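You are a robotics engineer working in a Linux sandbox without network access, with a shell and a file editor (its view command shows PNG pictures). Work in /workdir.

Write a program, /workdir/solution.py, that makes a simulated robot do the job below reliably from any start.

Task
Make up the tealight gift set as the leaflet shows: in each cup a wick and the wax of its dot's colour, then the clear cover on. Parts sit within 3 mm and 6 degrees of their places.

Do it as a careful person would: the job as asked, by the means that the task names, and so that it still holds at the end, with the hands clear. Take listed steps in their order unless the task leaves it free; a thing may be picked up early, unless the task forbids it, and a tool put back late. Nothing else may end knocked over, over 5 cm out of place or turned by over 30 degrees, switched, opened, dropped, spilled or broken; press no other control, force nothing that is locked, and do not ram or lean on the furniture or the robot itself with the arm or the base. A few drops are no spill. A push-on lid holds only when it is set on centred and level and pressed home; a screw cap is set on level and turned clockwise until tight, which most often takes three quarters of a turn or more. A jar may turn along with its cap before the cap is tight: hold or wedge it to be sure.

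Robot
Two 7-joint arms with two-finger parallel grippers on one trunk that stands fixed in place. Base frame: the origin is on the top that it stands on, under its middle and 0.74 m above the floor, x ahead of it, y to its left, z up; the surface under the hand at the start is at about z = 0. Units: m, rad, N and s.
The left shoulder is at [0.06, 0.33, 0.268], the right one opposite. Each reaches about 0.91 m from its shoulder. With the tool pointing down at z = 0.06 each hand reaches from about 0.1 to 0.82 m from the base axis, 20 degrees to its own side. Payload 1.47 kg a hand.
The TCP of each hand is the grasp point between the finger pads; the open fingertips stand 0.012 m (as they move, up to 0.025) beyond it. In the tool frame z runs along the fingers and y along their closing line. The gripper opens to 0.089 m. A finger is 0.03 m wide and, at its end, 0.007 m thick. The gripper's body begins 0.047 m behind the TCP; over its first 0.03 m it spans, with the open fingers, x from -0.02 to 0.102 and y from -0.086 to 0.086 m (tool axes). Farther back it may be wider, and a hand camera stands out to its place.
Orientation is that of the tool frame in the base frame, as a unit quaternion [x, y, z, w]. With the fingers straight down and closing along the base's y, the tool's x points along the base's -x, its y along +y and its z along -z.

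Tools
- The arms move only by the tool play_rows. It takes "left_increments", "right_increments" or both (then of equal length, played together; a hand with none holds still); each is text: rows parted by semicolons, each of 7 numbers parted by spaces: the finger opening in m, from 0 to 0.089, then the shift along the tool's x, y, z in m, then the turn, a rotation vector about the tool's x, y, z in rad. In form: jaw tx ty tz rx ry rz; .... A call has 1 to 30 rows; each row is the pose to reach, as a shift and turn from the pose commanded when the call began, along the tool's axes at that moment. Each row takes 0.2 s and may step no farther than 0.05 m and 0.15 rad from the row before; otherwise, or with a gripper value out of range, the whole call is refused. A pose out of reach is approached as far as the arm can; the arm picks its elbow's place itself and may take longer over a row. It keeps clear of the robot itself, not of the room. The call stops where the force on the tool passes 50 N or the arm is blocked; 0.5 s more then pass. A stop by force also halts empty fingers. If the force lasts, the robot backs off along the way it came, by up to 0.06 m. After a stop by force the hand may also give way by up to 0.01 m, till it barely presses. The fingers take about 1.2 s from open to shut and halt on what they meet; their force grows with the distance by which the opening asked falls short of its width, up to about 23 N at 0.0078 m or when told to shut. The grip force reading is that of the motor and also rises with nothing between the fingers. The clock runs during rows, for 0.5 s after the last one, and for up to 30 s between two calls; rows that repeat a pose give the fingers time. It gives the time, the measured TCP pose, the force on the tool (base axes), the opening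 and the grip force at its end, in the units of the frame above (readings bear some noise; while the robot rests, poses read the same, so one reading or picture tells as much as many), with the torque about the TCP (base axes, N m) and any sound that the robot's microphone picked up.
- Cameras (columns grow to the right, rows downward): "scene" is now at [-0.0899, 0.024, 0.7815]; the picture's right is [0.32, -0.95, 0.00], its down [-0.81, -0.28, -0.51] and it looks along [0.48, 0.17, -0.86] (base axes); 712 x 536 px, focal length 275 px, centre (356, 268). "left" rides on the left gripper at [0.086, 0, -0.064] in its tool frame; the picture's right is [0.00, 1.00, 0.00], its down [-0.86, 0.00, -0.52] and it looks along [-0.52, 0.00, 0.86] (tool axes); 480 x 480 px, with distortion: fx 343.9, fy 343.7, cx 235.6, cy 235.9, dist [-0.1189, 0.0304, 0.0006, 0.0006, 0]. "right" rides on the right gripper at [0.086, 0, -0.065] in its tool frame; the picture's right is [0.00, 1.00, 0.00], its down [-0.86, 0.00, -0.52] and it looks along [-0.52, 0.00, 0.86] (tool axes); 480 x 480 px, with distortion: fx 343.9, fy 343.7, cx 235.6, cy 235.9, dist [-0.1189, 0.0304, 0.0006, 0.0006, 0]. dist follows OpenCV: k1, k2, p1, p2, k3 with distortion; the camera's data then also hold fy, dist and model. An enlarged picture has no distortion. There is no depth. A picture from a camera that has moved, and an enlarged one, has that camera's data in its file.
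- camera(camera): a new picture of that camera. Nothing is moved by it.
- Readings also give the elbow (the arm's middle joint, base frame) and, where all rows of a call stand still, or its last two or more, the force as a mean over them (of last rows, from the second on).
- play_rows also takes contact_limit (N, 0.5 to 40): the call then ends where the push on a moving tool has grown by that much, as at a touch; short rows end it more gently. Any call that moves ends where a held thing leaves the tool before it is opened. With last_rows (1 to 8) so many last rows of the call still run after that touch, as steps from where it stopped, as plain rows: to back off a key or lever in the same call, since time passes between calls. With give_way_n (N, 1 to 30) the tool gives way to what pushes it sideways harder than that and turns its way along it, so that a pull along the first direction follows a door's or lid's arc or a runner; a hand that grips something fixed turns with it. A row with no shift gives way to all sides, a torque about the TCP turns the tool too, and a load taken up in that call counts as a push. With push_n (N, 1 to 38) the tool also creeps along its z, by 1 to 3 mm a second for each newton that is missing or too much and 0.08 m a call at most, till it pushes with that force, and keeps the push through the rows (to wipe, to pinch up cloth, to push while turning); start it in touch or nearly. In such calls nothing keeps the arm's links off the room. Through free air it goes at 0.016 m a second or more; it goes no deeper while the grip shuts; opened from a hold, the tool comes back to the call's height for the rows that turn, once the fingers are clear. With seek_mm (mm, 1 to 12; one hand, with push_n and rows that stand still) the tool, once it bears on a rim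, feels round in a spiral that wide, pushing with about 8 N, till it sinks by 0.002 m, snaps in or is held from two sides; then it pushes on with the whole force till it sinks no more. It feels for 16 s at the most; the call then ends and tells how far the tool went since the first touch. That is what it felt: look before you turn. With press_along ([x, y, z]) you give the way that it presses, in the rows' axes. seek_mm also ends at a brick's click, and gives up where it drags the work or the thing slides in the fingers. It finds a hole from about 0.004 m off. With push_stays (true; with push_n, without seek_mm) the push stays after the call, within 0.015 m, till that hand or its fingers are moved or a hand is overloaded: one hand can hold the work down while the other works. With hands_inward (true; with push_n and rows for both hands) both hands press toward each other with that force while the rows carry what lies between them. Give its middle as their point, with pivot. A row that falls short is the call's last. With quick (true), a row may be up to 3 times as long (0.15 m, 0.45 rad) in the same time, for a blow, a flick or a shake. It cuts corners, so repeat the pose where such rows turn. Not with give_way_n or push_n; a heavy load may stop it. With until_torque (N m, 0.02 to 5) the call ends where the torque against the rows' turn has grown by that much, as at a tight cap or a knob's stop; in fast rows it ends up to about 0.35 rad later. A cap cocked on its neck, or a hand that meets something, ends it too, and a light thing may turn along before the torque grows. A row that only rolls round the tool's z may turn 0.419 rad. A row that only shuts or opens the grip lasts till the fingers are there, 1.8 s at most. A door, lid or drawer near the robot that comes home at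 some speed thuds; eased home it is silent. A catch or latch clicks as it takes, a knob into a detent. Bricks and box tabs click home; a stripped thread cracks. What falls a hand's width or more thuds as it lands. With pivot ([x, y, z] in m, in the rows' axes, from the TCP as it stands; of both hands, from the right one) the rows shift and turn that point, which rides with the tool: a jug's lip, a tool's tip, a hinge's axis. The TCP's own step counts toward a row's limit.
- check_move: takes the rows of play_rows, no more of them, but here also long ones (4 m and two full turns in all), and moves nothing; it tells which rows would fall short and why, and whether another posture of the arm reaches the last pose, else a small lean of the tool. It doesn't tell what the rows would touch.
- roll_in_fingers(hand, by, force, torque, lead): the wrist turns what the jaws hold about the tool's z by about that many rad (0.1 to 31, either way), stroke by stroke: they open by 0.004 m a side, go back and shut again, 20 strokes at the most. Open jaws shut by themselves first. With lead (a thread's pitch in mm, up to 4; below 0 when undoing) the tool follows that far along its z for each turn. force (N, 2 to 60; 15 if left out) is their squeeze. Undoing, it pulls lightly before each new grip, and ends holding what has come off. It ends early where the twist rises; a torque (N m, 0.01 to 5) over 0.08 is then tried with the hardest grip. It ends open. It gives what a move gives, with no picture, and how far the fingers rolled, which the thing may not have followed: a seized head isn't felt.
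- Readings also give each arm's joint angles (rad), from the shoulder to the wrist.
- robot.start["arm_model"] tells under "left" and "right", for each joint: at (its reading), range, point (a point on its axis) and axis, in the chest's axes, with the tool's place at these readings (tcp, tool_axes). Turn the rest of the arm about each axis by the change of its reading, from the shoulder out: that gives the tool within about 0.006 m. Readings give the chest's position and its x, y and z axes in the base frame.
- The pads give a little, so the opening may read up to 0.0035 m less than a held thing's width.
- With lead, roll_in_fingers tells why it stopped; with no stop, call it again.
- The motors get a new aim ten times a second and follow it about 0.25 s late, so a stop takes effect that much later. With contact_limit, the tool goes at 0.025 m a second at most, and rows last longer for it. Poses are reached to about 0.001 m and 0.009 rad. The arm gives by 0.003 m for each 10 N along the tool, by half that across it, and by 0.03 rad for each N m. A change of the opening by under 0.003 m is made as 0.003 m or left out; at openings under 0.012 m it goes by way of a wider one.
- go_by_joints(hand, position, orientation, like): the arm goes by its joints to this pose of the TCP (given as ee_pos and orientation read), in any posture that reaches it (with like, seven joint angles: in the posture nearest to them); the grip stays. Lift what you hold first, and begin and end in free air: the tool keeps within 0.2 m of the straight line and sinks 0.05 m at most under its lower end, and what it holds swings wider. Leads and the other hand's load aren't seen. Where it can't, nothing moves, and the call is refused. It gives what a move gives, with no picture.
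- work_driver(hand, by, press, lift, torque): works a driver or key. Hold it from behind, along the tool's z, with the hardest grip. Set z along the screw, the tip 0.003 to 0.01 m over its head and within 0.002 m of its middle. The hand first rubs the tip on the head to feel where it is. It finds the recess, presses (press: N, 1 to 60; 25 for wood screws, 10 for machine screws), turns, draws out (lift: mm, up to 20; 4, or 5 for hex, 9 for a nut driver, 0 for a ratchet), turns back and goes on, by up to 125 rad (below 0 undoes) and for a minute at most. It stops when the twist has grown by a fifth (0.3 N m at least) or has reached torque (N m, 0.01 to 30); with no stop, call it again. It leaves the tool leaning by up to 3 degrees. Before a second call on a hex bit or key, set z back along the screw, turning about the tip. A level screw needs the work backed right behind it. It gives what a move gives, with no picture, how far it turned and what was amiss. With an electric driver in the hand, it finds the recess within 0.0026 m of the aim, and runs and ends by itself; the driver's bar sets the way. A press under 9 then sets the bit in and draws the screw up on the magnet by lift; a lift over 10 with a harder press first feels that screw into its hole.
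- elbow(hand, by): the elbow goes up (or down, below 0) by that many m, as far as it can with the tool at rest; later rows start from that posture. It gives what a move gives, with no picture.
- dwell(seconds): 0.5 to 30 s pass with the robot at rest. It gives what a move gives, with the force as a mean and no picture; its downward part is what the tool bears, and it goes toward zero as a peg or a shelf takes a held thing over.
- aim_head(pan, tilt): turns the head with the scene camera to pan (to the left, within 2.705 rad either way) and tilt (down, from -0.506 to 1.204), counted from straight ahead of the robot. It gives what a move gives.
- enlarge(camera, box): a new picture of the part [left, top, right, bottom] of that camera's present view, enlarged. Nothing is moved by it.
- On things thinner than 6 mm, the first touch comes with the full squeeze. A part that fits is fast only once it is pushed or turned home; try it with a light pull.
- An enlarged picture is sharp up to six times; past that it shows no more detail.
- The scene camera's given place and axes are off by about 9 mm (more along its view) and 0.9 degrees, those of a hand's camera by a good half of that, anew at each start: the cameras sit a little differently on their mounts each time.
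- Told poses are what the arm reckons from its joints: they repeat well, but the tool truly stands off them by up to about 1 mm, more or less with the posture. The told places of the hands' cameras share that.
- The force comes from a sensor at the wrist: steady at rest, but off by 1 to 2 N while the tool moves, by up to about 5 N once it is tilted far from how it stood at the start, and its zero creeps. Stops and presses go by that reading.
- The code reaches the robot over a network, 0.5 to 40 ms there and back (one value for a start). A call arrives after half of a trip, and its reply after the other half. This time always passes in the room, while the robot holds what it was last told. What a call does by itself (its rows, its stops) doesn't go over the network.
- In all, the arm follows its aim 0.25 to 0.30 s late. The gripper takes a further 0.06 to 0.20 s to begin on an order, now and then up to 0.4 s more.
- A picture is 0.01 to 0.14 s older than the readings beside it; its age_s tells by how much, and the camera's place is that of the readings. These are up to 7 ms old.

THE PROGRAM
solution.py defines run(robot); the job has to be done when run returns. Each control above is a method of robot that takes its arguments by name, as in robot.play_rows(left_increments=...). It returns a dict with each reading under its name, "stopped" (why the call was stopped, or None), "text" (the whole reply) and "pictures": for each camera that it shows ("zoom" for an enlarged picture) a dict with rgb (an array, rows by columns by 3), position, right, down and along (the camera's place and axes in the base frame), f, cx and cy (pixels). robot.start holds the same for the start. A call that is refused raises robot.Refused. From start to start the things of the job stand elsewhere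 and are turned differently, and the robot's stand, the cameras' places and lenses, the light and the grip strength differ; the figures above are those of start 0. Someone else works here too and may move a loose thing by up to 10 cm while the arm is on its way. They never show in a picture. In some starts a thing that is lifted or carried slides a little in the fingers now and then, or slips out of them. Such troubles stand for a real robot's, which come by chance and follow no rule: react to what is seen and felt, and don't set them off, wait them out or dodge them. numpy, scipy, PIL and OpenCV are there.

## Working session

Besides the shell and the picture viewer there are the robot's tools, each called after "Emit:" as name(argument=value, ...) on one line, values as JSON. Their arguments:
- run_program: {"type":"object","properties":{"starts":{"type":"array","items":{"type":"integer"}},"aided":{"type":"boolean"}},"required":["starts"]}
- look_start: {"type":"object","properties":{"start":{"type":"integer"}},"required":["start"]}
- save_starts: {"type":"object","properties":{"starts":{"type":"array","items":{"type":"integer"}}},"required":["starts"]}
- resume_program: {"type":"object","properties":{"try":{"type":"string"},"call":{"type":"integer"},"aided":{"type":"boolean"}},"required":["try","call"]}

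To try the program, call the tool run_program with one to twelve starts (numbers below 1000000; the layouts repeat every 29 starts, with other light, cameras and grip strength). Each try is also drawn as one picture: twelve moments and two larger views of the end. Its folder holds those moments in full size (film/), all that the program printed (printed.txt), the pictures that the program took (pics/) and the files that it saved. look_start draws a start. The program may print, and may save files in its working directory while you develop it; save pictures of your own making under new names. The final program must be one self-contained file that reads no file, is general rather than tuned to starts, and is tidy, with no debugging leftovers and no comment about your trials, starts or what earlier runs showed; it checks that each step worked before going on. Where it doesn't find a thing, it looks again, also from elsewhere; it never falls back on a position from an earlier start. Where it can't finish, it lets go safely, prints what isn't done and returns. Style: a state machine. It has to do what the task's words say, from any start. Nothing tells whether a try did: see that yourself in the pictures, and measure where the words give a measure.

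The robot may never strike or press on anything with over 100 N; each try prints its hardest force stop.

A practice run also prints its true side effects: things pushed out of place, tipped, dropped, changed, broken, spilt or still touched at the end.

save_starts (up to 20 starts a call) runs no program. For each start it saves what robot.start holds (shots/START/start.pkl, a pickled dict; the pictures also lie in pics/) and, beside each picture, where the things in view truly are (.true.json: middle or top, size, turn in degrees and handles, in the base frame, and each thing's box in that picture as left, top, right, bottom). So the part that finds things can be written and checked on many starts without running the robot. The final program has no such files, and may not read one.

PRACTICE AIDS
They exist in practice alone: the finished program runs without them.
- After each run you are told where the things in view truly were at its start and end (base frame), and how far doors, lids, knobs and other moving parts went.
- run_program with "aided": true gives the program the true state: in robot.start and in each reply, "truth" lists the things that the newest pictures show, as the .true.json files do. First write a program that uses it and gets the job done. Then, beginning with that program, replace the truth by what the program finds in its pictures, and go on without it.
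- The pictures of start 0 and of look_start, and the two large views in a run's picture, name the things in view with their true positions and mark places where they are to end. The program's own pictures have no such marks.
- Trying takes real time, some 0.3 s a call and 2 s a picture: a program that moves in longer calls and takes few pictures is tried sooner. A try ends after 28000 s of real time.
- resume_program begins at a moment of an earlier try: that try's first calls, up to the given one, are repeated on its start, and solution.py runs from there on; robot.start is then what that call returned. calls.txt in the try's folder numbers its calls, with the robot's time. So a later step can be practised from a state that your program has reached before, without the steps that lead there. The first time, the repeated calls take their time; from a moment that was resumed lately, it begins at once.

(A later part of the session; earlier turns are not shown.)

View /workdir/dev/m.png

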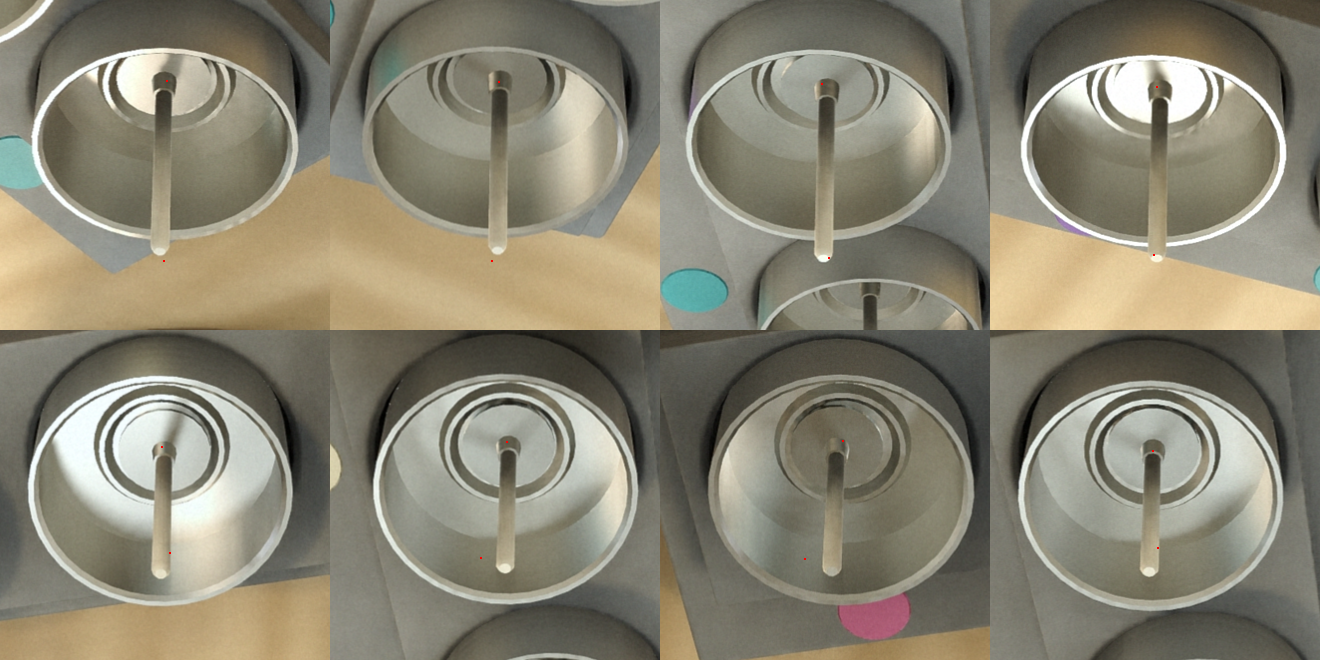

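```bash
cd /workdir && wc -l src/*.py && cat src/a_head.py src/b_view.py
```

```text
  147 src/a_head.py
  196 src/b_view.py
  115 src/c_holder.py
  185 src/d_parts.py
  122 src/e_edges.py
   91 src/f_wicks.py
  191 src/g_room.py
  135 src/k_arm.py
  291 src/l_plan.py
  429 src/m_machine.py
 1902 total
"""Makes up the tealight gift set: four cups, four wicks, four waxes, then the clear cover.

The left hand does the work and finds everything with its own camera, whose mount is
calibrated on the holder. Lengths are in metres, in the base frame unless noted.
"""
from collections import Counter
from copy import copy
from dataclasses import dataclass, field, replace
from functools import cached_property, partial
from itertools import combinations, product

import cv2
import numpy as np
from scipy import ndimage
from scipy.optimize import least_squares
from scipy.spatial.transform import Rotation

UP = np.array([0.0, 0.0, 1.0])

# Holder, in its own frame: x along the row of pockets, the dots on the -y side.
POCKET_X = 0.051 * (np.arange(4) - 1.5)
POCKET_RADIUS, POCKET_EDGE, POCKET_FLOOR = 0.0211, 0.0223, 0.016
DOT_Y, DOT_RADIUS, DOT_TOP = -0.0344, 0.0065, 0.016
BASE_OUTLINE, LEDGE_TOP = (0.110, -0.0418, 0.0319), 0.015
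PLATFORM_OUTLINE, PLATFORM_TOP = (0.102, -0.024, 0.024), 0.0236

# Parts: half width and height. A wax goes by the name of its colour.
WAXES = ("pink", "purple", "teal", "cream")
SIZES = {"cup": (0.0202, 0.019), "wick": (0.0075, 0.038), "cover": (0.0268, 0.046),
         **{colour: (0.018, 0.024) for colour in WAXES}}
CUP_MOUTH, CUP_THROAT, CUP_FLOOR, CHAMFER = 0.0193, 0.0186, 0.003, 0.001
STEM_RADIUS, DISC_HEIGHT, COLLAR_RADIUS, COLLAR_TOP, HOLE_RADIUS = 0.0012, 0.0011, 0.00175, 0.005, 0.002
COVER_HALF_LENGTH, LABEL_HALF_LENGTH = 0.1045, 0.025
BOARD_TOP = 0.009

WORK_AREA = np.array([[0.05, -0.40], [0.64, 0.80]])


# ---------------------------------------------------------------- geometry

def unit(v):
    return v / np.maximum(np.linalg.norm(v, axis=-1, keepdims=True), 1e-12)


def wrap(angle):
    return (angle + np.pi) % (2 * np.pi) - np.pi


def rot(axis, angle):
    v = np.zeros(np.shape(angle) + (3,))
    v[..., "xyz".index(axis)] = angle
    return Rotation.from_rotvec(v).as_matrix()


def turn(rotvec):
    return Rotation.from_rotvec(rotvec).as_matrix()


def grid(*ranges):
    return np.stack(np.meshgrid(*ranges, indexing="ij"), -1).reshape(-1, len(ranges))


def circle(centre, radius, count):
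    """Points and tangents of a level circle."""
    a = np.linspace(0, 2 * np.pi, count, endpoint=False)
    return centre + radius * np.c_[np.cos(a), np.sin(a), 0 * a], np.c_[-np.sin(a), np.cos(a), 0 * a]


def segment(a, b, count):
    a, b = np.array(a, float), np.array(b, float)
    return a + (b - a) * np.linspace(0.06, 0.94, count)[:, None], np.tile(unit(b - a), (count, 1))


def rectangle(half_x, y0, y1, z):
    c = [(-half_x, y0, z), (half_x, y0, z), (half_x, y1, z), (-half_x, y1, z)]
    return join(segment(c[i], c[(i + 1) % 4], 12 if i % 2 else 28) for i in range(4))


def join(curves):
    return tuple(np.concatenate(part) for part in zip(*curves))


def frame_of(pose):
    """Origin and axes of a flat thing at the pose (x, y, yaw), or (x, y, yaw, z)."""
    cos, sin = np.cos(pose[2]), np.sin(pose[2])
    return np.array([pose[0], pose[1], sum(pose[3:])]), np.array([[cos, -sin, 0], [sin, cos, 0], [0, 0, 1]])


def placed(pose, points):
    origin, axes = frame_of(pose)
    return np.asarray(points) @ axes.T + origin


def local(pose, points):
    origin, axes = frame_of(pose)
    return (points - origin) @ axes


def upright_along(axis):
    """The least turn that takes UP to each axis."""
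    tilt = np.arccos(np.clip(axis[..., 2:], -1, 1))
    return turn(unit(np.cross(UP, axis) + [1e-9, 0, 0]) * tilt)


def tilted(tilts, count):
    """Axes of a part at each tilt, toward `count` directions."""
    tilt, way = grid(tilts, np.linspace(0, 2 * np.pi, count, endpoint=False)).T
    return upright_along(np.c_[np.sin(tilt) * np.cos(way), np.sin(tilt) * np.sin(way), np.cos(tilt)])


@dataclass(eq=False)
class Part:
    """A part's pose: the middle of its underside, and axes with z its up and x the cover's length."""
    kind: str
    foot: np.ndarray
    axes: np.ndarray = field(default_factory=lambda: np.eye(3))
    score: float = 0.0

    @property
    def up(self):
        return self.axes[:, 2]

    @property
    def tilt(self):
        return np.arccos(np.clip(self.up[2], -1, 1))

    @property
    def top(self):
        return self.foot + self.up * SIZES[self.kind][1]

    @property
    def middle(self):
        return (self.foot + self.top) / 2

    def out_of(self, place, axes):
        """The same part, taken from the frame (place, axes) into the frame that this is given in."""
        return replace(self, foot=place + axes @ self.foot, axes=axes @ self.axes)

    def into(self, place, axes):
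        return replace(self, foot=(self.foot - place) @ axes, axes=axes.T @ self.axes)


def foot_height(kind, rise):
    """Height of the foot over a part's lowest point; `rise` is the upward share of its axis."""
    radius, height = SIZES[kind]
    lean = np.sqrt(np.maximum(1 - rise ** 2, 0))
    return np.maximum(radius * lean, (STEM_RADIUS if kind == "wick" else radius) * lean - height * rise)


# ---------------------------------------------------------------- pictures

CAMERA_PLACE = np.array([0.086, 0, -0.0645])
CAMERA_AXES = rot("y", -0.5434) @ rot("z", np.pi / 2)
PALENESS = np.float32([-6, -6, 3])


class View:
    """A picture of the hand camera, with the tool's told pose. `mount` is the shared correction of the camera's seat."""

    def __init__(self, picture, place, axes, mount):
        self.rgb, self.mount = picture["rgb"], mount
        self.told_place, self.told_axes = place + axes @ CAMERA_PLACE, axes @ CAMERA_AXES
        self.focal = np.array([picture["f"], picture.get("fy", picture["f"])], float)
        self.middle = np.array([picture["cx"], picture["cy"]], float)
        self.dist = np.array(picture.get("dist", np.zeros(5)), float)
        self.size, self.floor = np.array(self.rgb.shape[1::-1]), -np.inf

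    @property
    def place(self):
        return self.told_place + self.told_axes @ self.mount[:3]

    @property
    def axes(self):
        return self.told_axes @ turn(self.mount[3:])

    def within(self, place, axes):
        """The same view, with its camera given in the frame (place, axes)."""
        view = copy(self)
        view.told_place, view.told_axes = (self.told_place - place) @ axes, axes.T @ self.told_axes
        return view

    def above(self, level):
        """The same view, with what lies under a level counted as hidden."""
        view = copy(self)
        view.floor = level
        return view

    def without(self, points):
        """The same view, with the hull of these points counted as hidden."""
        view = copy(self)
        hull = cv2.convexHull(self.project(points).astype(np.int32))
        view.open = cv2.fillConvexPoly(self.open.copy(), hull, 0)
        return view

    def whole(self):
        """The same view, with nothing counted as hidden."""
        view = copy(self)
        view.open = np.ones_like(self.open)
        return view

    @cached_property
    def tones(self):
        """Per pixel log R/G and log G/B, which shadows leave alone, and log brightness."""
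        r, g, b = cv2.split(np.log(cv2.GaussianBlur(self.rgb.astype(np.float32), (0, 0), 0.7) + 4))
        return cv2.merge([r - g, g - b, (r + g + b) / 3])

    @cached_property
    def warmth(self):
        return self.tones[..., 0] + self.tones[..., 1]

    @cached_property
    def tint(self):
        """About 0 for wood, cork, grey and cream; high for pink and purple, low for teal."""
        return self.tones[..., 0] - 0.6 * self.tones[..., 1]

    @cached_property
    def light(self):
        return self.tones[..., 2].copy()

    @cached_property
    def paleness(self):
        return self.tones @ PALENESS

    @cached_property
    def hues(self):
        return hue_of(self.tones)

    def project(self, points):
        q = (points - self.place) @ self.axes
        xy = np.clip(q[..., :2] / np.maximum(q[..., 2:], 1e-3), -1.3, 1.3)
        if self.dist.any():
            k1, k2, p1, p2, k3 = self.dist
            x, y = xy[..., 0], xy[..., 1]
            r = x * x + y * y
            gain = 1 + r * (k1 + r * (k2 + r * k3))
            xy = np.stack([x * gain + 2 * p1 * x * y + p2 * (r + 2 * x * x),
                           y * gain + 2 * p2 * x * y + p1 * (r + 2 * y * y)], -1)
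        return xy * self.focal + self.middle

    def on_level(self, pixels, z):
        """Where the pixels' rays meet the level z."""
        matrix = np.array([[self.focal[0], 0, self.middle[0]], [0, self.focal[1], self.middle[1]], [0, 0, 1]])
        xy = cv2.undistortPoints(np.array(pixels, float).reshape(-1, 1, 2), matrix, self.dist).reshape(-1, 2)
        rays = np.c_[xy, np.ones(len(xy))] @ self.axes.T
        return self.place + rays * (z - self.place[2]) / np.minimum(rays[:, 2:], -1e-3)

    def scale(self, point):
        """Pixels per metre at a point."""
        return self.focal[0] / max((point - self.place) @ self.axes[:, 2], 0.02)

    @cached_property
    def table_scale(self):
        return self.scale(self.on_level(self.size / 2, 0.015)[0])

    def box_round(self, point, radius):
        """The square of the picture round a point, as (left, top, right, bottom)."""
        half = min(radius * self.scale(point), self.size.min() / 2)
        middle = np.clip(self.project(point), half, self.size - half)
        return np.r_[middle - half, middle + half].round().astype(int).tolist()

    def shows(self, pixels):
        return sample(self.open, pixels) > 0.99

    @cached_property
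    def open(self):
        """1 where the scene shows, 0 where the black gripper may be in the way."""
        dark = (cv2.blur(self.rgb.max(2), (5, 5)) < 62).astype(np.uint8)
        disc = round_kernel(self.focal[0] / 31)
        return 1 - cv2.dilate(cv2.morphologyEx(dark, cv2.MORPH_OPEN, disc), disc).astype(np.float32)


def round_kernel(size):
    return cv2.getStructuringElement(cv2.MORPH_ELLIPSE, (int(size) | 1, int(size) | 1))


def hue_of(tones):
    """Index into WAXES of the strong colour that each tone shows, or -1."""
    u, v = tones[..., 0], tones[..., 1]
    return np.select([u < -0.2, (v < -0.07) & (u > 0.1) & (u + v > 0.03), (v < -0.1) & (u > 0.08)],
                     [2, 0, 1], -1).astype(np.int8)


def sample(image, pixels):
    """Bilinear reading of an image, 0 outside it."""
    flat = np.asarray(pixels, np.float32).reshape(-1, 2)
    width = 1024
    padded = np.zeros((len(flat) // width + 1, width, 2), np.float32)
    padded.reshape(-1, 2)[:len(flat)] = flat
    values = cv2.remap(image, padded, None, cv2.INTER_LINEAR).reshape((-1,) + image.shape[2:])
    return values[:len(flat)].reshape(np.shape(pixels)[:-1] + image.shape[2:])


EDGE_GAIN = np.array([2.0, 2.0, 1.0])


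def normals(view, points, tangents):
    """A curve's pixels, and its normals there: outward for a loop that runs anticlockwise as seen."""
    pixels = view.project(points)
    along = unit(view.project(points + 1e-4 * tangents) - pixels)
    return pixels, along[..., ::-1] * [-1, 1]


def nearest_edges(view, points, tangents, reach):
    """The strongest edge within `reach` (m) across a curve: its pixels, normals and which are sound."""
    pixels, across = normals(view, points, tangents)
    span = max(reach * view.scale(points.mean(0)), 1.75) + 1
    steps = np.arange(-span, span + 0.01, 0.25)
    probes = pixels[:, None] + across[:, None] * steps[:, None]
    slope = ndimage.gaussian_filter1d(sample(view.tones, probes), 2.5, axis=1, order=1, mode="nearest")
    strength = 4 * np.linalg.norm(slope * EDGE_GAIN, axis=2)
    peak = strength[:, 3:-3].argmax(1) + 3
    before, at, after = (strength[np.arange(len(peak)), peak + k] for k in (-1, 0, 1))
    offset = steps[peak] + 0.125 * np.clip((before - after) / (before - 2 * at + after - 1e-9), -1, 1)
    sound = (at > 0.015) & (at >= before) & (at >= after) & view.shows(probes[:, [0, -1]]).all(1)
    return pixels + across * offset[:, None], across, sound


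def fit_edges(views, curves, guess, reaches, stiffness):
    """Fits the parameters of curves(parameters, view) to the edges in the views; `stiffness` draws them to zero.

    Returns them with the share of the visible curve that lies on an edge.
    """
    x, prior, share = np.array(guess, float), np.diag(np.square(stiffness)), 0.0
    for reach in reaches if views else ():
        found = []
        for view in views:
            points, tangents, visible = curves(x, view)
            pixels, across, sound = nearest_edges(view, points, tangents, reach)
            seen = visible & view.shows(view.project(points)) & (points[:, 2] > view.floor)
            found.append((pixels, across, sound & seen, seen, view.scale(points.mean(0))))

        def misses(y):
            return np.concatenate([((view.project(curves(y, view)[0]) - pixels) * across).sum(1)[used] / scale
                                   for view, (pixels, across, used, _, scale) in zip(views, found)]) * 1000

        miss, step = misses(x), np.zeros(len(x))
        slope = np.column_stack([(misses(x + nudge) - miss) / 1e-5 for nudge in 1e-5 * np.eye(len(x))])
        for _ in range(10):
            weighted = slope.T / (1 + ((miss + slope @ step) / max(0.15, 250 * reach)) ** 2)
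            step = -np.linalg.solve(weighted @ slope + prior + 9 * np.eye(len(x)), weighted @ miss + prior @ x)
        x = x + step
        share = (np.abs(misses(x)) < 0.35).sum() / max(sum(f[3].sum() for f in found), 1)
    return x, share
```

```bash
cd /workdir && cat src/m_machine.py
```

```text
# ---------------------------------------------------------------- the state machine

LAYERS = ("cup", "wick", "wax")
SEAT_LEVEL = {"cup": POCKET_FLOOR, "wick": POCKET_FLOOR + CUP_FLOOR, "wax": POCKET_FLOOR + CUP_FLOOR, "cover": POCKET_FLOOR}
# For each layer: how high over its seat a part first meets something, the push in N, and how far short it may stop.
INSERTION = {"cup": (0.008, 7, 0.002), "wick": (0.003, 2, 0.004), "wax": (0.038, 3, 0.008), "cover": (0.008, 9, 0.002)}
HOVER_LEVEL = 0.08
SURE = {"cover": 0.6, "wick": 0.53, "cup": 0.6, **dict.fromkeys(WAXES, 0.6)}
MOST_SETBACKS = 8


class Setback(Exception):
    """Something didn't work out; once the hand is clear the machine goes on with the state `then`, or a new survey."""

    def __init__(self, trouble, then=None):
        super().__init__(trouble)
        self.then = then


def require(condition, trouble, then=None):
    if not condition:
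        raise Setback(trouble, then)


def flat_pose(part):
    return np.r_[part.foot[:2], np.arctan2(part.axes[1, 0], part.axes[0, 0])]


def settled(part):
    """A measured part, set exactly upright or exactly on its support where it nearly is."""
    if part.kind != "cover" and part.tilt < (0.25 if part.kind == "wick" else 0.1):
        part = replace(part, foot=part.middle - UP * SIZES[part.kind][1] / 2, axes=np.eye(3))
    lowest = part.foot[2] - foot_height(part.kind, part.up[2])
    level = BOARD_TOP * (lowest > BOARD_TOP / 2)
    return replace(part, foot=part.foot + UP * (level - lowest)) if abs(level - lowest) < 0.003 else part


def squeezed(part):
    """A part in the tool frame, as the closing pads leave it: centred between them and square to them."""
    axes = rot("y", np.arctan2(part.up[0], part.up[2]))
    return replace(part, foot=part.top * [1, 0, 1] - axes[:, 2] * SIZES[part.kind][1], axes=axes)


def measure(views, guess):
    """A loose part near a guess, as the views show it."""
    if guess.kind == "cover":
        return fit_cover(views, flat_pose(guess), 0.008)
    if guess.kind == "wick":
        return settled(fit_wick(views, guess))
    part = fit_round(views, guess.kind, guess.middle[:2])
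    blotchy = blotchiness(views, part)
    if (part.kind == "cup" and blotchy < 0.04) or (part.kind == "cream" and blotchy > 0.03):
        part.score = 0.0
    return settled(part)


def measure_seated(views, seat):
    """A part on or near its seat, as the views show it."""
    if seat.kind == "wick":
        return fit_standing_wick(views, seat)
    return refit([view.above(PLATFORM_TOP + 0.003) for view in views], seat, 0.002, 0.06)


def candidates(views, kind, area, taken):
    """What may be loose parts of a kind within an area, likeliest first."""
    if kind == "cover":
        guesses = [Part(kind, *frame_of(pose)) for pose in cover_guesses(views, area, 3)]
    elif kind == "wick":
        guesses = wick_guesses(views, area, 14 if len(views) > 2 else 4, taken)
    else:
        guesses = [Part(kind, np.r_[spot, 0]) for spot in round_spots(views, kind, area, 3 if kind in WAXES[:3] else 10)]
    return sorted((measure(views, guess) for guess in guesses), key=lambda part: -part.score)


class Machine:
    """Each state is a method that does one thing, checks it and returns the next state."""

    def __init__(self, robot):
        self.robot, self.arm, self.scene = robot, Arm(robot, "left"), Scene()
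        self.planner = Planner(self.arm.model, self.scene)
        self.mount, self.sweep, self.sweeps, self.ghosts = np.zeros(6), [], 0, []
        self.colours, self.steps, self.step = None, [], None
        self.part = self.held = self.goal = None
        self.setbacks = Counter()

    def run(self):
        state = self.make_room
        while state and self.setbacks[self.step] <= MOST_SETBACKS + 2:
            try:
                state = state()
            except (Setback, self.robot.Refused, ValueError, IndexError) as trouble:
                print(f"{self.describe(self.step)}: {trouble}")
                self.setbacks[self.step] += 1
                then = getattr(trouble, "then", None) or (self.survey if self.sweeps else self.make_room)
                state = partial(self.recover, then if self.setbacks[self.step] <= MOST_SETBACKS else self.finish)
        undone = [self.describe(step) for step in self.steps if step not in self.scene.seated]
        print("The gift set is made up." if self.steps and not undone else f"Not done: {', '.join(undone) or 'everything'}.")

    # ---- helpers

    def describe(self, step):
        if step is None:
            return "looking round"
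        return "the cover" if step[0] == "cover" else f"the {step[0]} at the {self.colours[step[1]]} dot"

    def kind(self, step):
        return self.colours[step[1]] if step[0] == "wax" else step[0]

    def seat(self, step):
        """Where a step's part belongs."""
        along = 0 if step[0] == "cover" else POCKET_X[step[1]]
        return Part(self.kind(step), np.array([along, 0, SEAT_LEVEL[step[0]]])).out_of(*frame_of(self.scene.holder))

    def pose(self):
        return Pose(self.arm.place, self.arm.axes, self.arm.joints)

    def load(self):
        """The held part in the base frame."""
        return self.held.out_of(self.arm.place, self.arm.axes)

    def spheres(self, opening=None):
        """The hand as it is, or at another opening while it is empty, and its load."""
        if self.held:
            return np.vstack([hand_spheres(self.arm.width), part_spheres(self.held)])
        return hand_spheres(opening or self.arm.width)

    def snap(self, box=None):
        """A view of the hand camera, or an enlarged one of a box of its picture."""
        if box:
            picture = self.robot.enlarge(camera="left", box=box)["pictures"]["zoom"]
        else:
            self.arm.read(self.robot.dwell(seconds=0.5))
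            picture = self.robot.camera(camera="left")["pictures"]["left"]
        view = View(picture, self.arm.place, self.arm.axes, self.mount)
        return view.without(hull_points(self.load())) if self.held else view

    def snap_between_fingers(self, box):
        return self.snap(box).within(self.arm.place, self.arm.axes).whole()

    def moved(self, ran):
        require(ran, "the move was cut short")

    def travel(self, goal):
        require(goal.joints is not None, "no pose of the hand is clear and in reach")
        self.goal = goal
        self.moved(self.arm.follow(*self.planner.path(self.planner.route(self.pose(), goal, self.spheres()))))
        require(not self.held or self.has_hold(self.held.kind), "the part slipped out")

    def view_from(self, pose):
        self.travel(pose)
        if not self.held and self.arm.jaw < WIDE_OPEN:
            self.arm.grip(WIDE_OPEN)
        return self.snap()

    def look(self, point, distance=0.2, details=()):
        """Two views of a point from different sides, and for each of the details two enlarged ones."""
        views, enlarged = [], [[] for _ in details]
        for _ in range(2):
            views.append(self.view_from(self.planner.viewpoint(point, self.spheres(WIDE_OPEN), self.pose(), views, distance)))
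            for detail, pair in zip(details, enlarged):
                pair.append(self.snap(views[-1].box_round(detail, 0.036)))
        return views, enlarged

    def has_hold(self, kind):
        return abs(self.arm.width - PINCH_WIDTH[kind]) < (0.0012 if kind == "wick" else 0.002)

    def let_go(self):
        self.arm.grip(release_opening(self.held.kind))
        self.held = None
        self.moved(self.arm.shift(UP * 0.05))

    def is_new(self, part):
        """Whether a find is neither a known part nor a picture on something tall."""
        clear = min(solid(np.r_[part.middle[:2], 0.055]) for solid in self.scene.obstacles) > -0.01
        return clear and all(distance_to(other, part.middle) > 0.006 for other in self.scene.parts())

    def taken(self, points):
        return np.min([solid(points) - 0.003 for solid in self.scene.known()] + [solid(points) for solid in self.scene.obstacles], 0) < 0.001

    def missing(self, kind):
        wanted = sum(self.kind(step) == kind for step in self.steps if step not in self.scene.seated)
        return wanted - sum(part.kind == kind for part in self.scene.loose + [self.held] if part)

    def map_obstacles(self):
        wood, known = wood_tones(self.sweep), self.scene.known()
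        self.scene.boards = find_boards(self.sweep, wood)
        self.scene.obstacles = find_obstacles(self.sweep, wood, lambda points: np.min([solid(points) for solid in known], 0))

    # ---- states

    def make_room(self):
        """Parks the right arm high up and lifts the left hand over the table."""
        right = Arm(self.robot, "right")
        right.read(self.robot.elbow(hand="right", by=0.3))
        right.shift([-0.03, 0, 0.1])
        self.moved(right.swing(np.array([0.1, -0.6, 0, 1.6, 0, 0.9, np.clip(right.joints[6], -2.5, 2.5)])))
        self.moved(self.arm.glide(np.array([np.clip(self.arm.place[0], 0.3, 0.38), min(self.arm.place[1], 0.65), 0.33])))
        self.arm.read(self.robot.elbow(hand="left", by=0.3))
        return self.survey

    def survey(self):
        """Sweeps the camera over the table, each time along another path, and finds the holder."""
        axes = pointing(np.pi / 2 + np.pi * (self.sweeps // 2 % 2), 0.45)
        stations = [(0.38 - 0.11 * ((i + self.sweeps) % 2), y, 0.29) for i, y in enumerate(np.linspace(-0.2, 0.7, 10))]
        self.sweep, self.sweeps = [], self.sweeps + 1
        for station in stations[::1 if self.arm.place[1] < 0.25 else -1]:
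            places = (station - axes @ CAMERA_PLACE)[None]
            pose = self.planner.easiest(places, axes[None], self.scene.crowding(self.spheres(WIDE_OPEN), places, axes[None], 0.01))
            if pose.joints is not None:
                self.sweep.append(self.view_from(pose))
        pose = find_holder(self.sweep)
        if self.colours is None:
            require(pose is not None, "the holder is not in sight")
            self.scene.holder = pose
            return self.calibrate
        views = facing_views(self.sweep, self.scene.holder[:2])
        fits = [track_holder(views, self.scene.holder, self.scene.empty_pockets())]
        if pose is not None:
            fits.append(track_holder(facing_views(self.sweep, pose[:2]), np.r_[pose, 0], self.scene.empty_pockets(), 0.004))
        holder, share = max(fits, key=lambda fit: fit[1])
        self.note("holder", holder, [fit[1] for fit in fits])
        require(share > 0.4, "the holder is not in sight")
        self.scene.holder = holder
        return self.take_stock

    def calibrate(self):
        """Looks at the empty holder from all round, and at the fingers, to fit the camera's mount; reads the dots."""
        views = [view for view in self.sweep if holder_guesses(view)]
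        self.map_obstacles()
        middle = placed(self.scene.holder, UP * 0.02)
        for yaw, lean in ((1.2, 0.5), (1.2, 0.0), (2.9, 0.1), (4.5, 0.0), (4.5, 0.5)):
            pose = self.planner.viewpoint(middle, self.spheres(WIDE_OPEN), self.pose(), (), 0.19, yaw + np.array([0, -0.4, 0.4]), lean + np.array([0, 0.3, -0.3]))
            if pose.joints is not None:
                views.append(self.view_from(pose))
        self.arm.grip(0.04)
        fingers = self.snap_between_fingers(views[-1].box_round(self.arm.place + 0.012 * self.arm.axes[:, 2], 0.042))
        mount = self.mount.copy()
        holder, share = calibrate(views, fingers, self.arm.width, self.mount, self.scene.holder)
        colours = [colour_at(views, dot) for dot in placed(holder, DOTS)]
        self.note("calibrated", holder, self.mount, share, colours)
        if share < 0.55 or set(colours) != set(WAXES):
            self.mount[:] = mount
            raise Setback("the holder and its dots don't read clearly")
        self.scene.holder, self.colours = np.r_[holder, 0], colours
        pockets = np.argsort(columns(placed(holder, POCKETS))).tolist()
        self.steps = [*product(LAYERS, pockets), ("cover", None)]
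        return self.take_stock

    def take_stock(self):
        """Finds the loose parts in the sweep, but for the wicks."""
        self.scene.loose = [part for part in self.scene.loose if part.kind == "wick"]
        for kind in ("cover", *WAXES, "cup"):
            for part in candidates(self.sweep, kind, WORK_AREA, self.taken) if self.missing(kind) > 0 else []:
                if part.score > SURE[kind] and self.missing(kind) > 0 and self.is_new(part):
                    self.scene.loose.append(part)
        self.map_obstacles()
        return self.seek_wicks if self.missing("wick") > 0 and not self.held else self.choose

    def seek_wicks(self):
        """Finds the wicks that aren't known yet; what the sweep shows only faintly gets a closer look."""
        looks = 0
        for guess in candidates(self.sweep, "wick", WORK_AREA, self.taken):
            if self.missing("wick") == 0 or looks == 7:
                break
            if not self.is_new(guess) or any(np.linalg.norm(guess.middle - ghost) < 0.012 for ghost in self.ghosts):
                continue
            finds = [guess]
            if guess.score < 0.7:
                views, looks = self.look(guess.middle)[0], looks + 1
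                finds = [measure(views, guess), *candidates(views, "wick", guess.middle[:2] + [[-0.09], [0.09]], self.taken)]
                self.note("close look", guess, finds)
                self.ghosts = self.ghosts[-9:] + [guess.middle]
            for part in sorted(finds, key=lambda part: -part.score):
                if part.score > SURE["wick"] and self.missing("wick") > 0 and self.is_new(part):
                    self.scene.loose.append(part)
        return self.choose

    def choose(self):
        """Takes up the first step that isn't done, and a part for it."""
        self.step = next((step for step in self.steps if step not in self.scene.seated), None)
        if self.held:
            return self.carry if self.step and self.held.kind == self.kind(self.step) else self.set_down
        if self.step is None:
            return self.finish
        parts = sorted((part for part in self.scene.loose if part.kind == self.kind(self.step)), key=lambda part: part.tilt)
        require(parts, "no such part is in sight")
        self.part = parts[self.setbacks[self.step] // 2 % len(parts)]
        return self.locate

    def locate(self):
        """Measures the chosen part from close by."""
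        views, enlarged = self.look(self.part.middle, 0.27 if self.part.kind == "cover" else 0.2, [self.part.middle] * (self.part.kind == "wick"))
        found = measure(views, self.part)
        self.scene.loose.remove(self.part)
        self.note("located", found, *[measure(pair, found) for pair in enlarged])
        require(found.score > SURE[found.kind], "the part is not where it was")
        self.scene.loose.append(found)
        self.part = found
        return self.grasp

    def grasp(self):
        """Takes the part and lifts it."""
        arm, part = self.arm, self.part
        pose = self.planner.picking(part, self.seat(self.step))
        require(pose.joints is not None, "there is no room to take the part")
        self.note("pick", pose.place, pose.axes[:, 2], pose.cost, part.into(pose.place, pose.axes))
        arm.grip(approach_opening(part.kind))
        self.travel(self.planner.beside(pose, -APPROACH * pose.axes[:, 2]))
        shift, likeness = level_shift(self.snap(), part, 0.004)
        self.note("shift", shift, likeness)
        self.scene.loose.remove(part)
        require(likeness > 0.3, "the part has been moved")
        self.moved(arm.glide(pose.place + shift - 0.015 * pose.axes[:, 2], pose.axes))
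        arm.glide(pose.place + shift, pose.axes, contact_limit=3)
        require(np.linalg.norm(arm.place - pose.place - shift) < 0.003, "the fingers met something")
        arm.grip(max(PINCH_WIDTH[part.kind] - 0.005, 0))
        require(self.has_hold(part.kind), "the fingers missed the part")
        self.held = squeezed(replace(part, foot=part.foot + shift).into(arm.place, arm.axes))
        self.moved(arm.shift(UP * 0.02))
        self.moved(arm.shift(-0.04 * arm.axes[:, 2]))
        require(self.has_hold(part.kind), "the part slipped out")
        return self.carry

    def carry(self):
        """Brings the held part over its seat, and measures both in the same place."""
        seat = self.seat(self.step)
        pose = self.planner.seating(seat, self.held)
        if pose.joints is None:
            return self.set_down
        shift = UP * (HOVER_LEVEL - seat.foot[2]) + (seat.axes[:, 1] * 0.07 if seat.kind == "cover" else 0)
        view = self.view_from(self.planner.beside(pose, shift))
        holder, share = track_holder([view], self.scene.holder, self.scene.empty_pockets())
        self.note("holder", holder, share)
        require(share > 0.4, "the holder has been moved")
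        self.scene.holder = holder
        box = view.box_round(self.load().middle, 0.05 if seat.kind == "cover" else 0.036)
        held = fit_held(self.snap_between_fingers(box), self.held)
        self.note("held", self.held, held)
        require(self.has_hold(held.kind), "the part slipped out")
        require(held.score > 0.5, "the part doesn't show clearly between the fingers", self.set_down)
        self.held = held
        return self.insert

    def insert(self):
        """Lowers the held part onto its seat and lets go."""
        arm, seat, (entry, push, short) = self.arm, self.seat(self.step), INSERTION[self.step[0]]
        axes = upright_along(self.load().up).T @ arm.axes
        if seat.kind == "cover":
            axes = rot("z", wrap(2 * (self.scene.holder[2] - flat_pose(self.load())[2])) / 2) @ axes
        aim = place = seat.foot - axes @ self.held.foot
        fingers = hand_spheres(arm.width)
        short += max(PLATFORM_TOP - (place[2] + fingers[:, :3] @ axes[2] - fingers[:, 3]).min(), 0)
        if seat.kind in WAXES:
            tip = placed(self.scene.holder, self.scene.seated["wick", self.step[1]].top)
            aim = place + (tip - seat.foot) * [1, 1, 0]
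        self.moved(arm.glide(aim + UP * (HOVER_LEVEL - seat.foot[2]), axes))
        for _ in range(2):
            self.moved(arm.glide(aim + UP * (entry + 0.005), axes, contact_limit=3))
        threaded = seat.kind not in WAXES or (arm.glide(aim + UP * (entry - 0.008), axes, step=0.003, contact_limit=push)
                                              and arm.glide(place + UP * (entry - 0.017), axes, step=0.003, contact_limit=push))
        if threaded:
            arm.glide(place - UP * 0.002, axes, step=0.003, contact_limit=push)
        self.note("inserted", arm.place - place, aim - place)
        if arm.place[2] - place[2] > short and seat.kind in ("cup", "cover"):
            arm.play(np.zeros((3, 6)), push_n=9, seek_mm=5, press_along=(-UP @ arm.axes).round(4).tolist())
            self.note("sought", arm.place - place)
        require(self.has_hold(seat.kind), "the part slipped out")
        require(arm.place[2] - place[2] < short, "the part doesn't go in", (self.carry, self.set_down)[self.setbacks[self.step] % 2])
        self.let_go()
        return self.verify

    def verify(self):
        """Checks that the part sits on its seat."""
        seat = self.seat(self.step)
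        views, enlarged = self.look(seat.middle, 0.24 if seat.kind == "cover" else 0.2, [seat.middle] * (seat.kind != "cover"))
        holder, share = track_holder(views, self.scene.holder, [i for i in self.scene.empty_pockets() if i != self.step[1]])
        if share > 0.3:
            self.scene.holder = holder
        seat = self.seat(self.step)
        found = measure_seated(enlarged[0] if enlarged else views, seat)
        self.note("verify", share, found, (found.top - seat.top) * 1000)
        self.scene.seated[self.step] = found.into(*frame_of(self.scene.holder))
        return self.choose

    def set_down(self):
        """Leaves the held part on a free spot, from where it can be taken anew."""
        pose = self.planner.setting_down(self.scene.free_spots(), self.held)
        require(pose.joints is not None, "there is no room to set the part down")
        self.note("set down", pose.place, pose.axes[:, 2], pose.cost, self.held.out_of(pose.place, pose.axes))
        self.travel(self.planner.beside(pose, UP * 0.05))
        self.moved(self.arm.glide(pose.place + UP * 0.012, pose.axes))
        self.arm.glide(pose.place - UP * 0.008, pose.axes, step=0.002, contact_limit=2)
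        self.note("touched", self.arm.place - pose.place)
        part = self.load()
        self.let_go()
        if part.kind != "cover" and part.tilt < 0.8:
            part = Part(part.kind, part.foot - UP * foot_height(part.kind, part.up[2]))
        self.scene.loose.append(part)
        self.part = part
        return self.locate if self.step and part.kind == self.kind(self.step) else self.choose

    def recover(self, then):
        """Gets the hand clear after a setback."""
        if self.goal:
            self.planner.shunned.append(self.goal)
        if self.held and not self.has_hold(self.held.kind):
            self.held, then = None, then if then == self.finish else self.survey
        if not self.held:
            self.arm.grip(min(max(self.arm.jaw, self.arm.width + 0.008), WIDE_OPEN))
        if self.arm.place[2] < 0.1:
            self.arm.shift(UP * 0.03)
            self.arm.shift(UP * 0.01 - 0.03 * self.arm.axes[:, 2])
        return then

    def finish(self):
        """Sets down what is still held and takes the hand away."""
        if self.held:
            self.set_down()
        places, axes = np.array([[0.3, 0.3, 0.32]]), pointing(np.pi)[None]
        self.travel(self.planner.easiest(places, axes, np.zeros(1)))

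    def note(self, *args):
        pass


def run(robot):
    Machine(robot).run()
```

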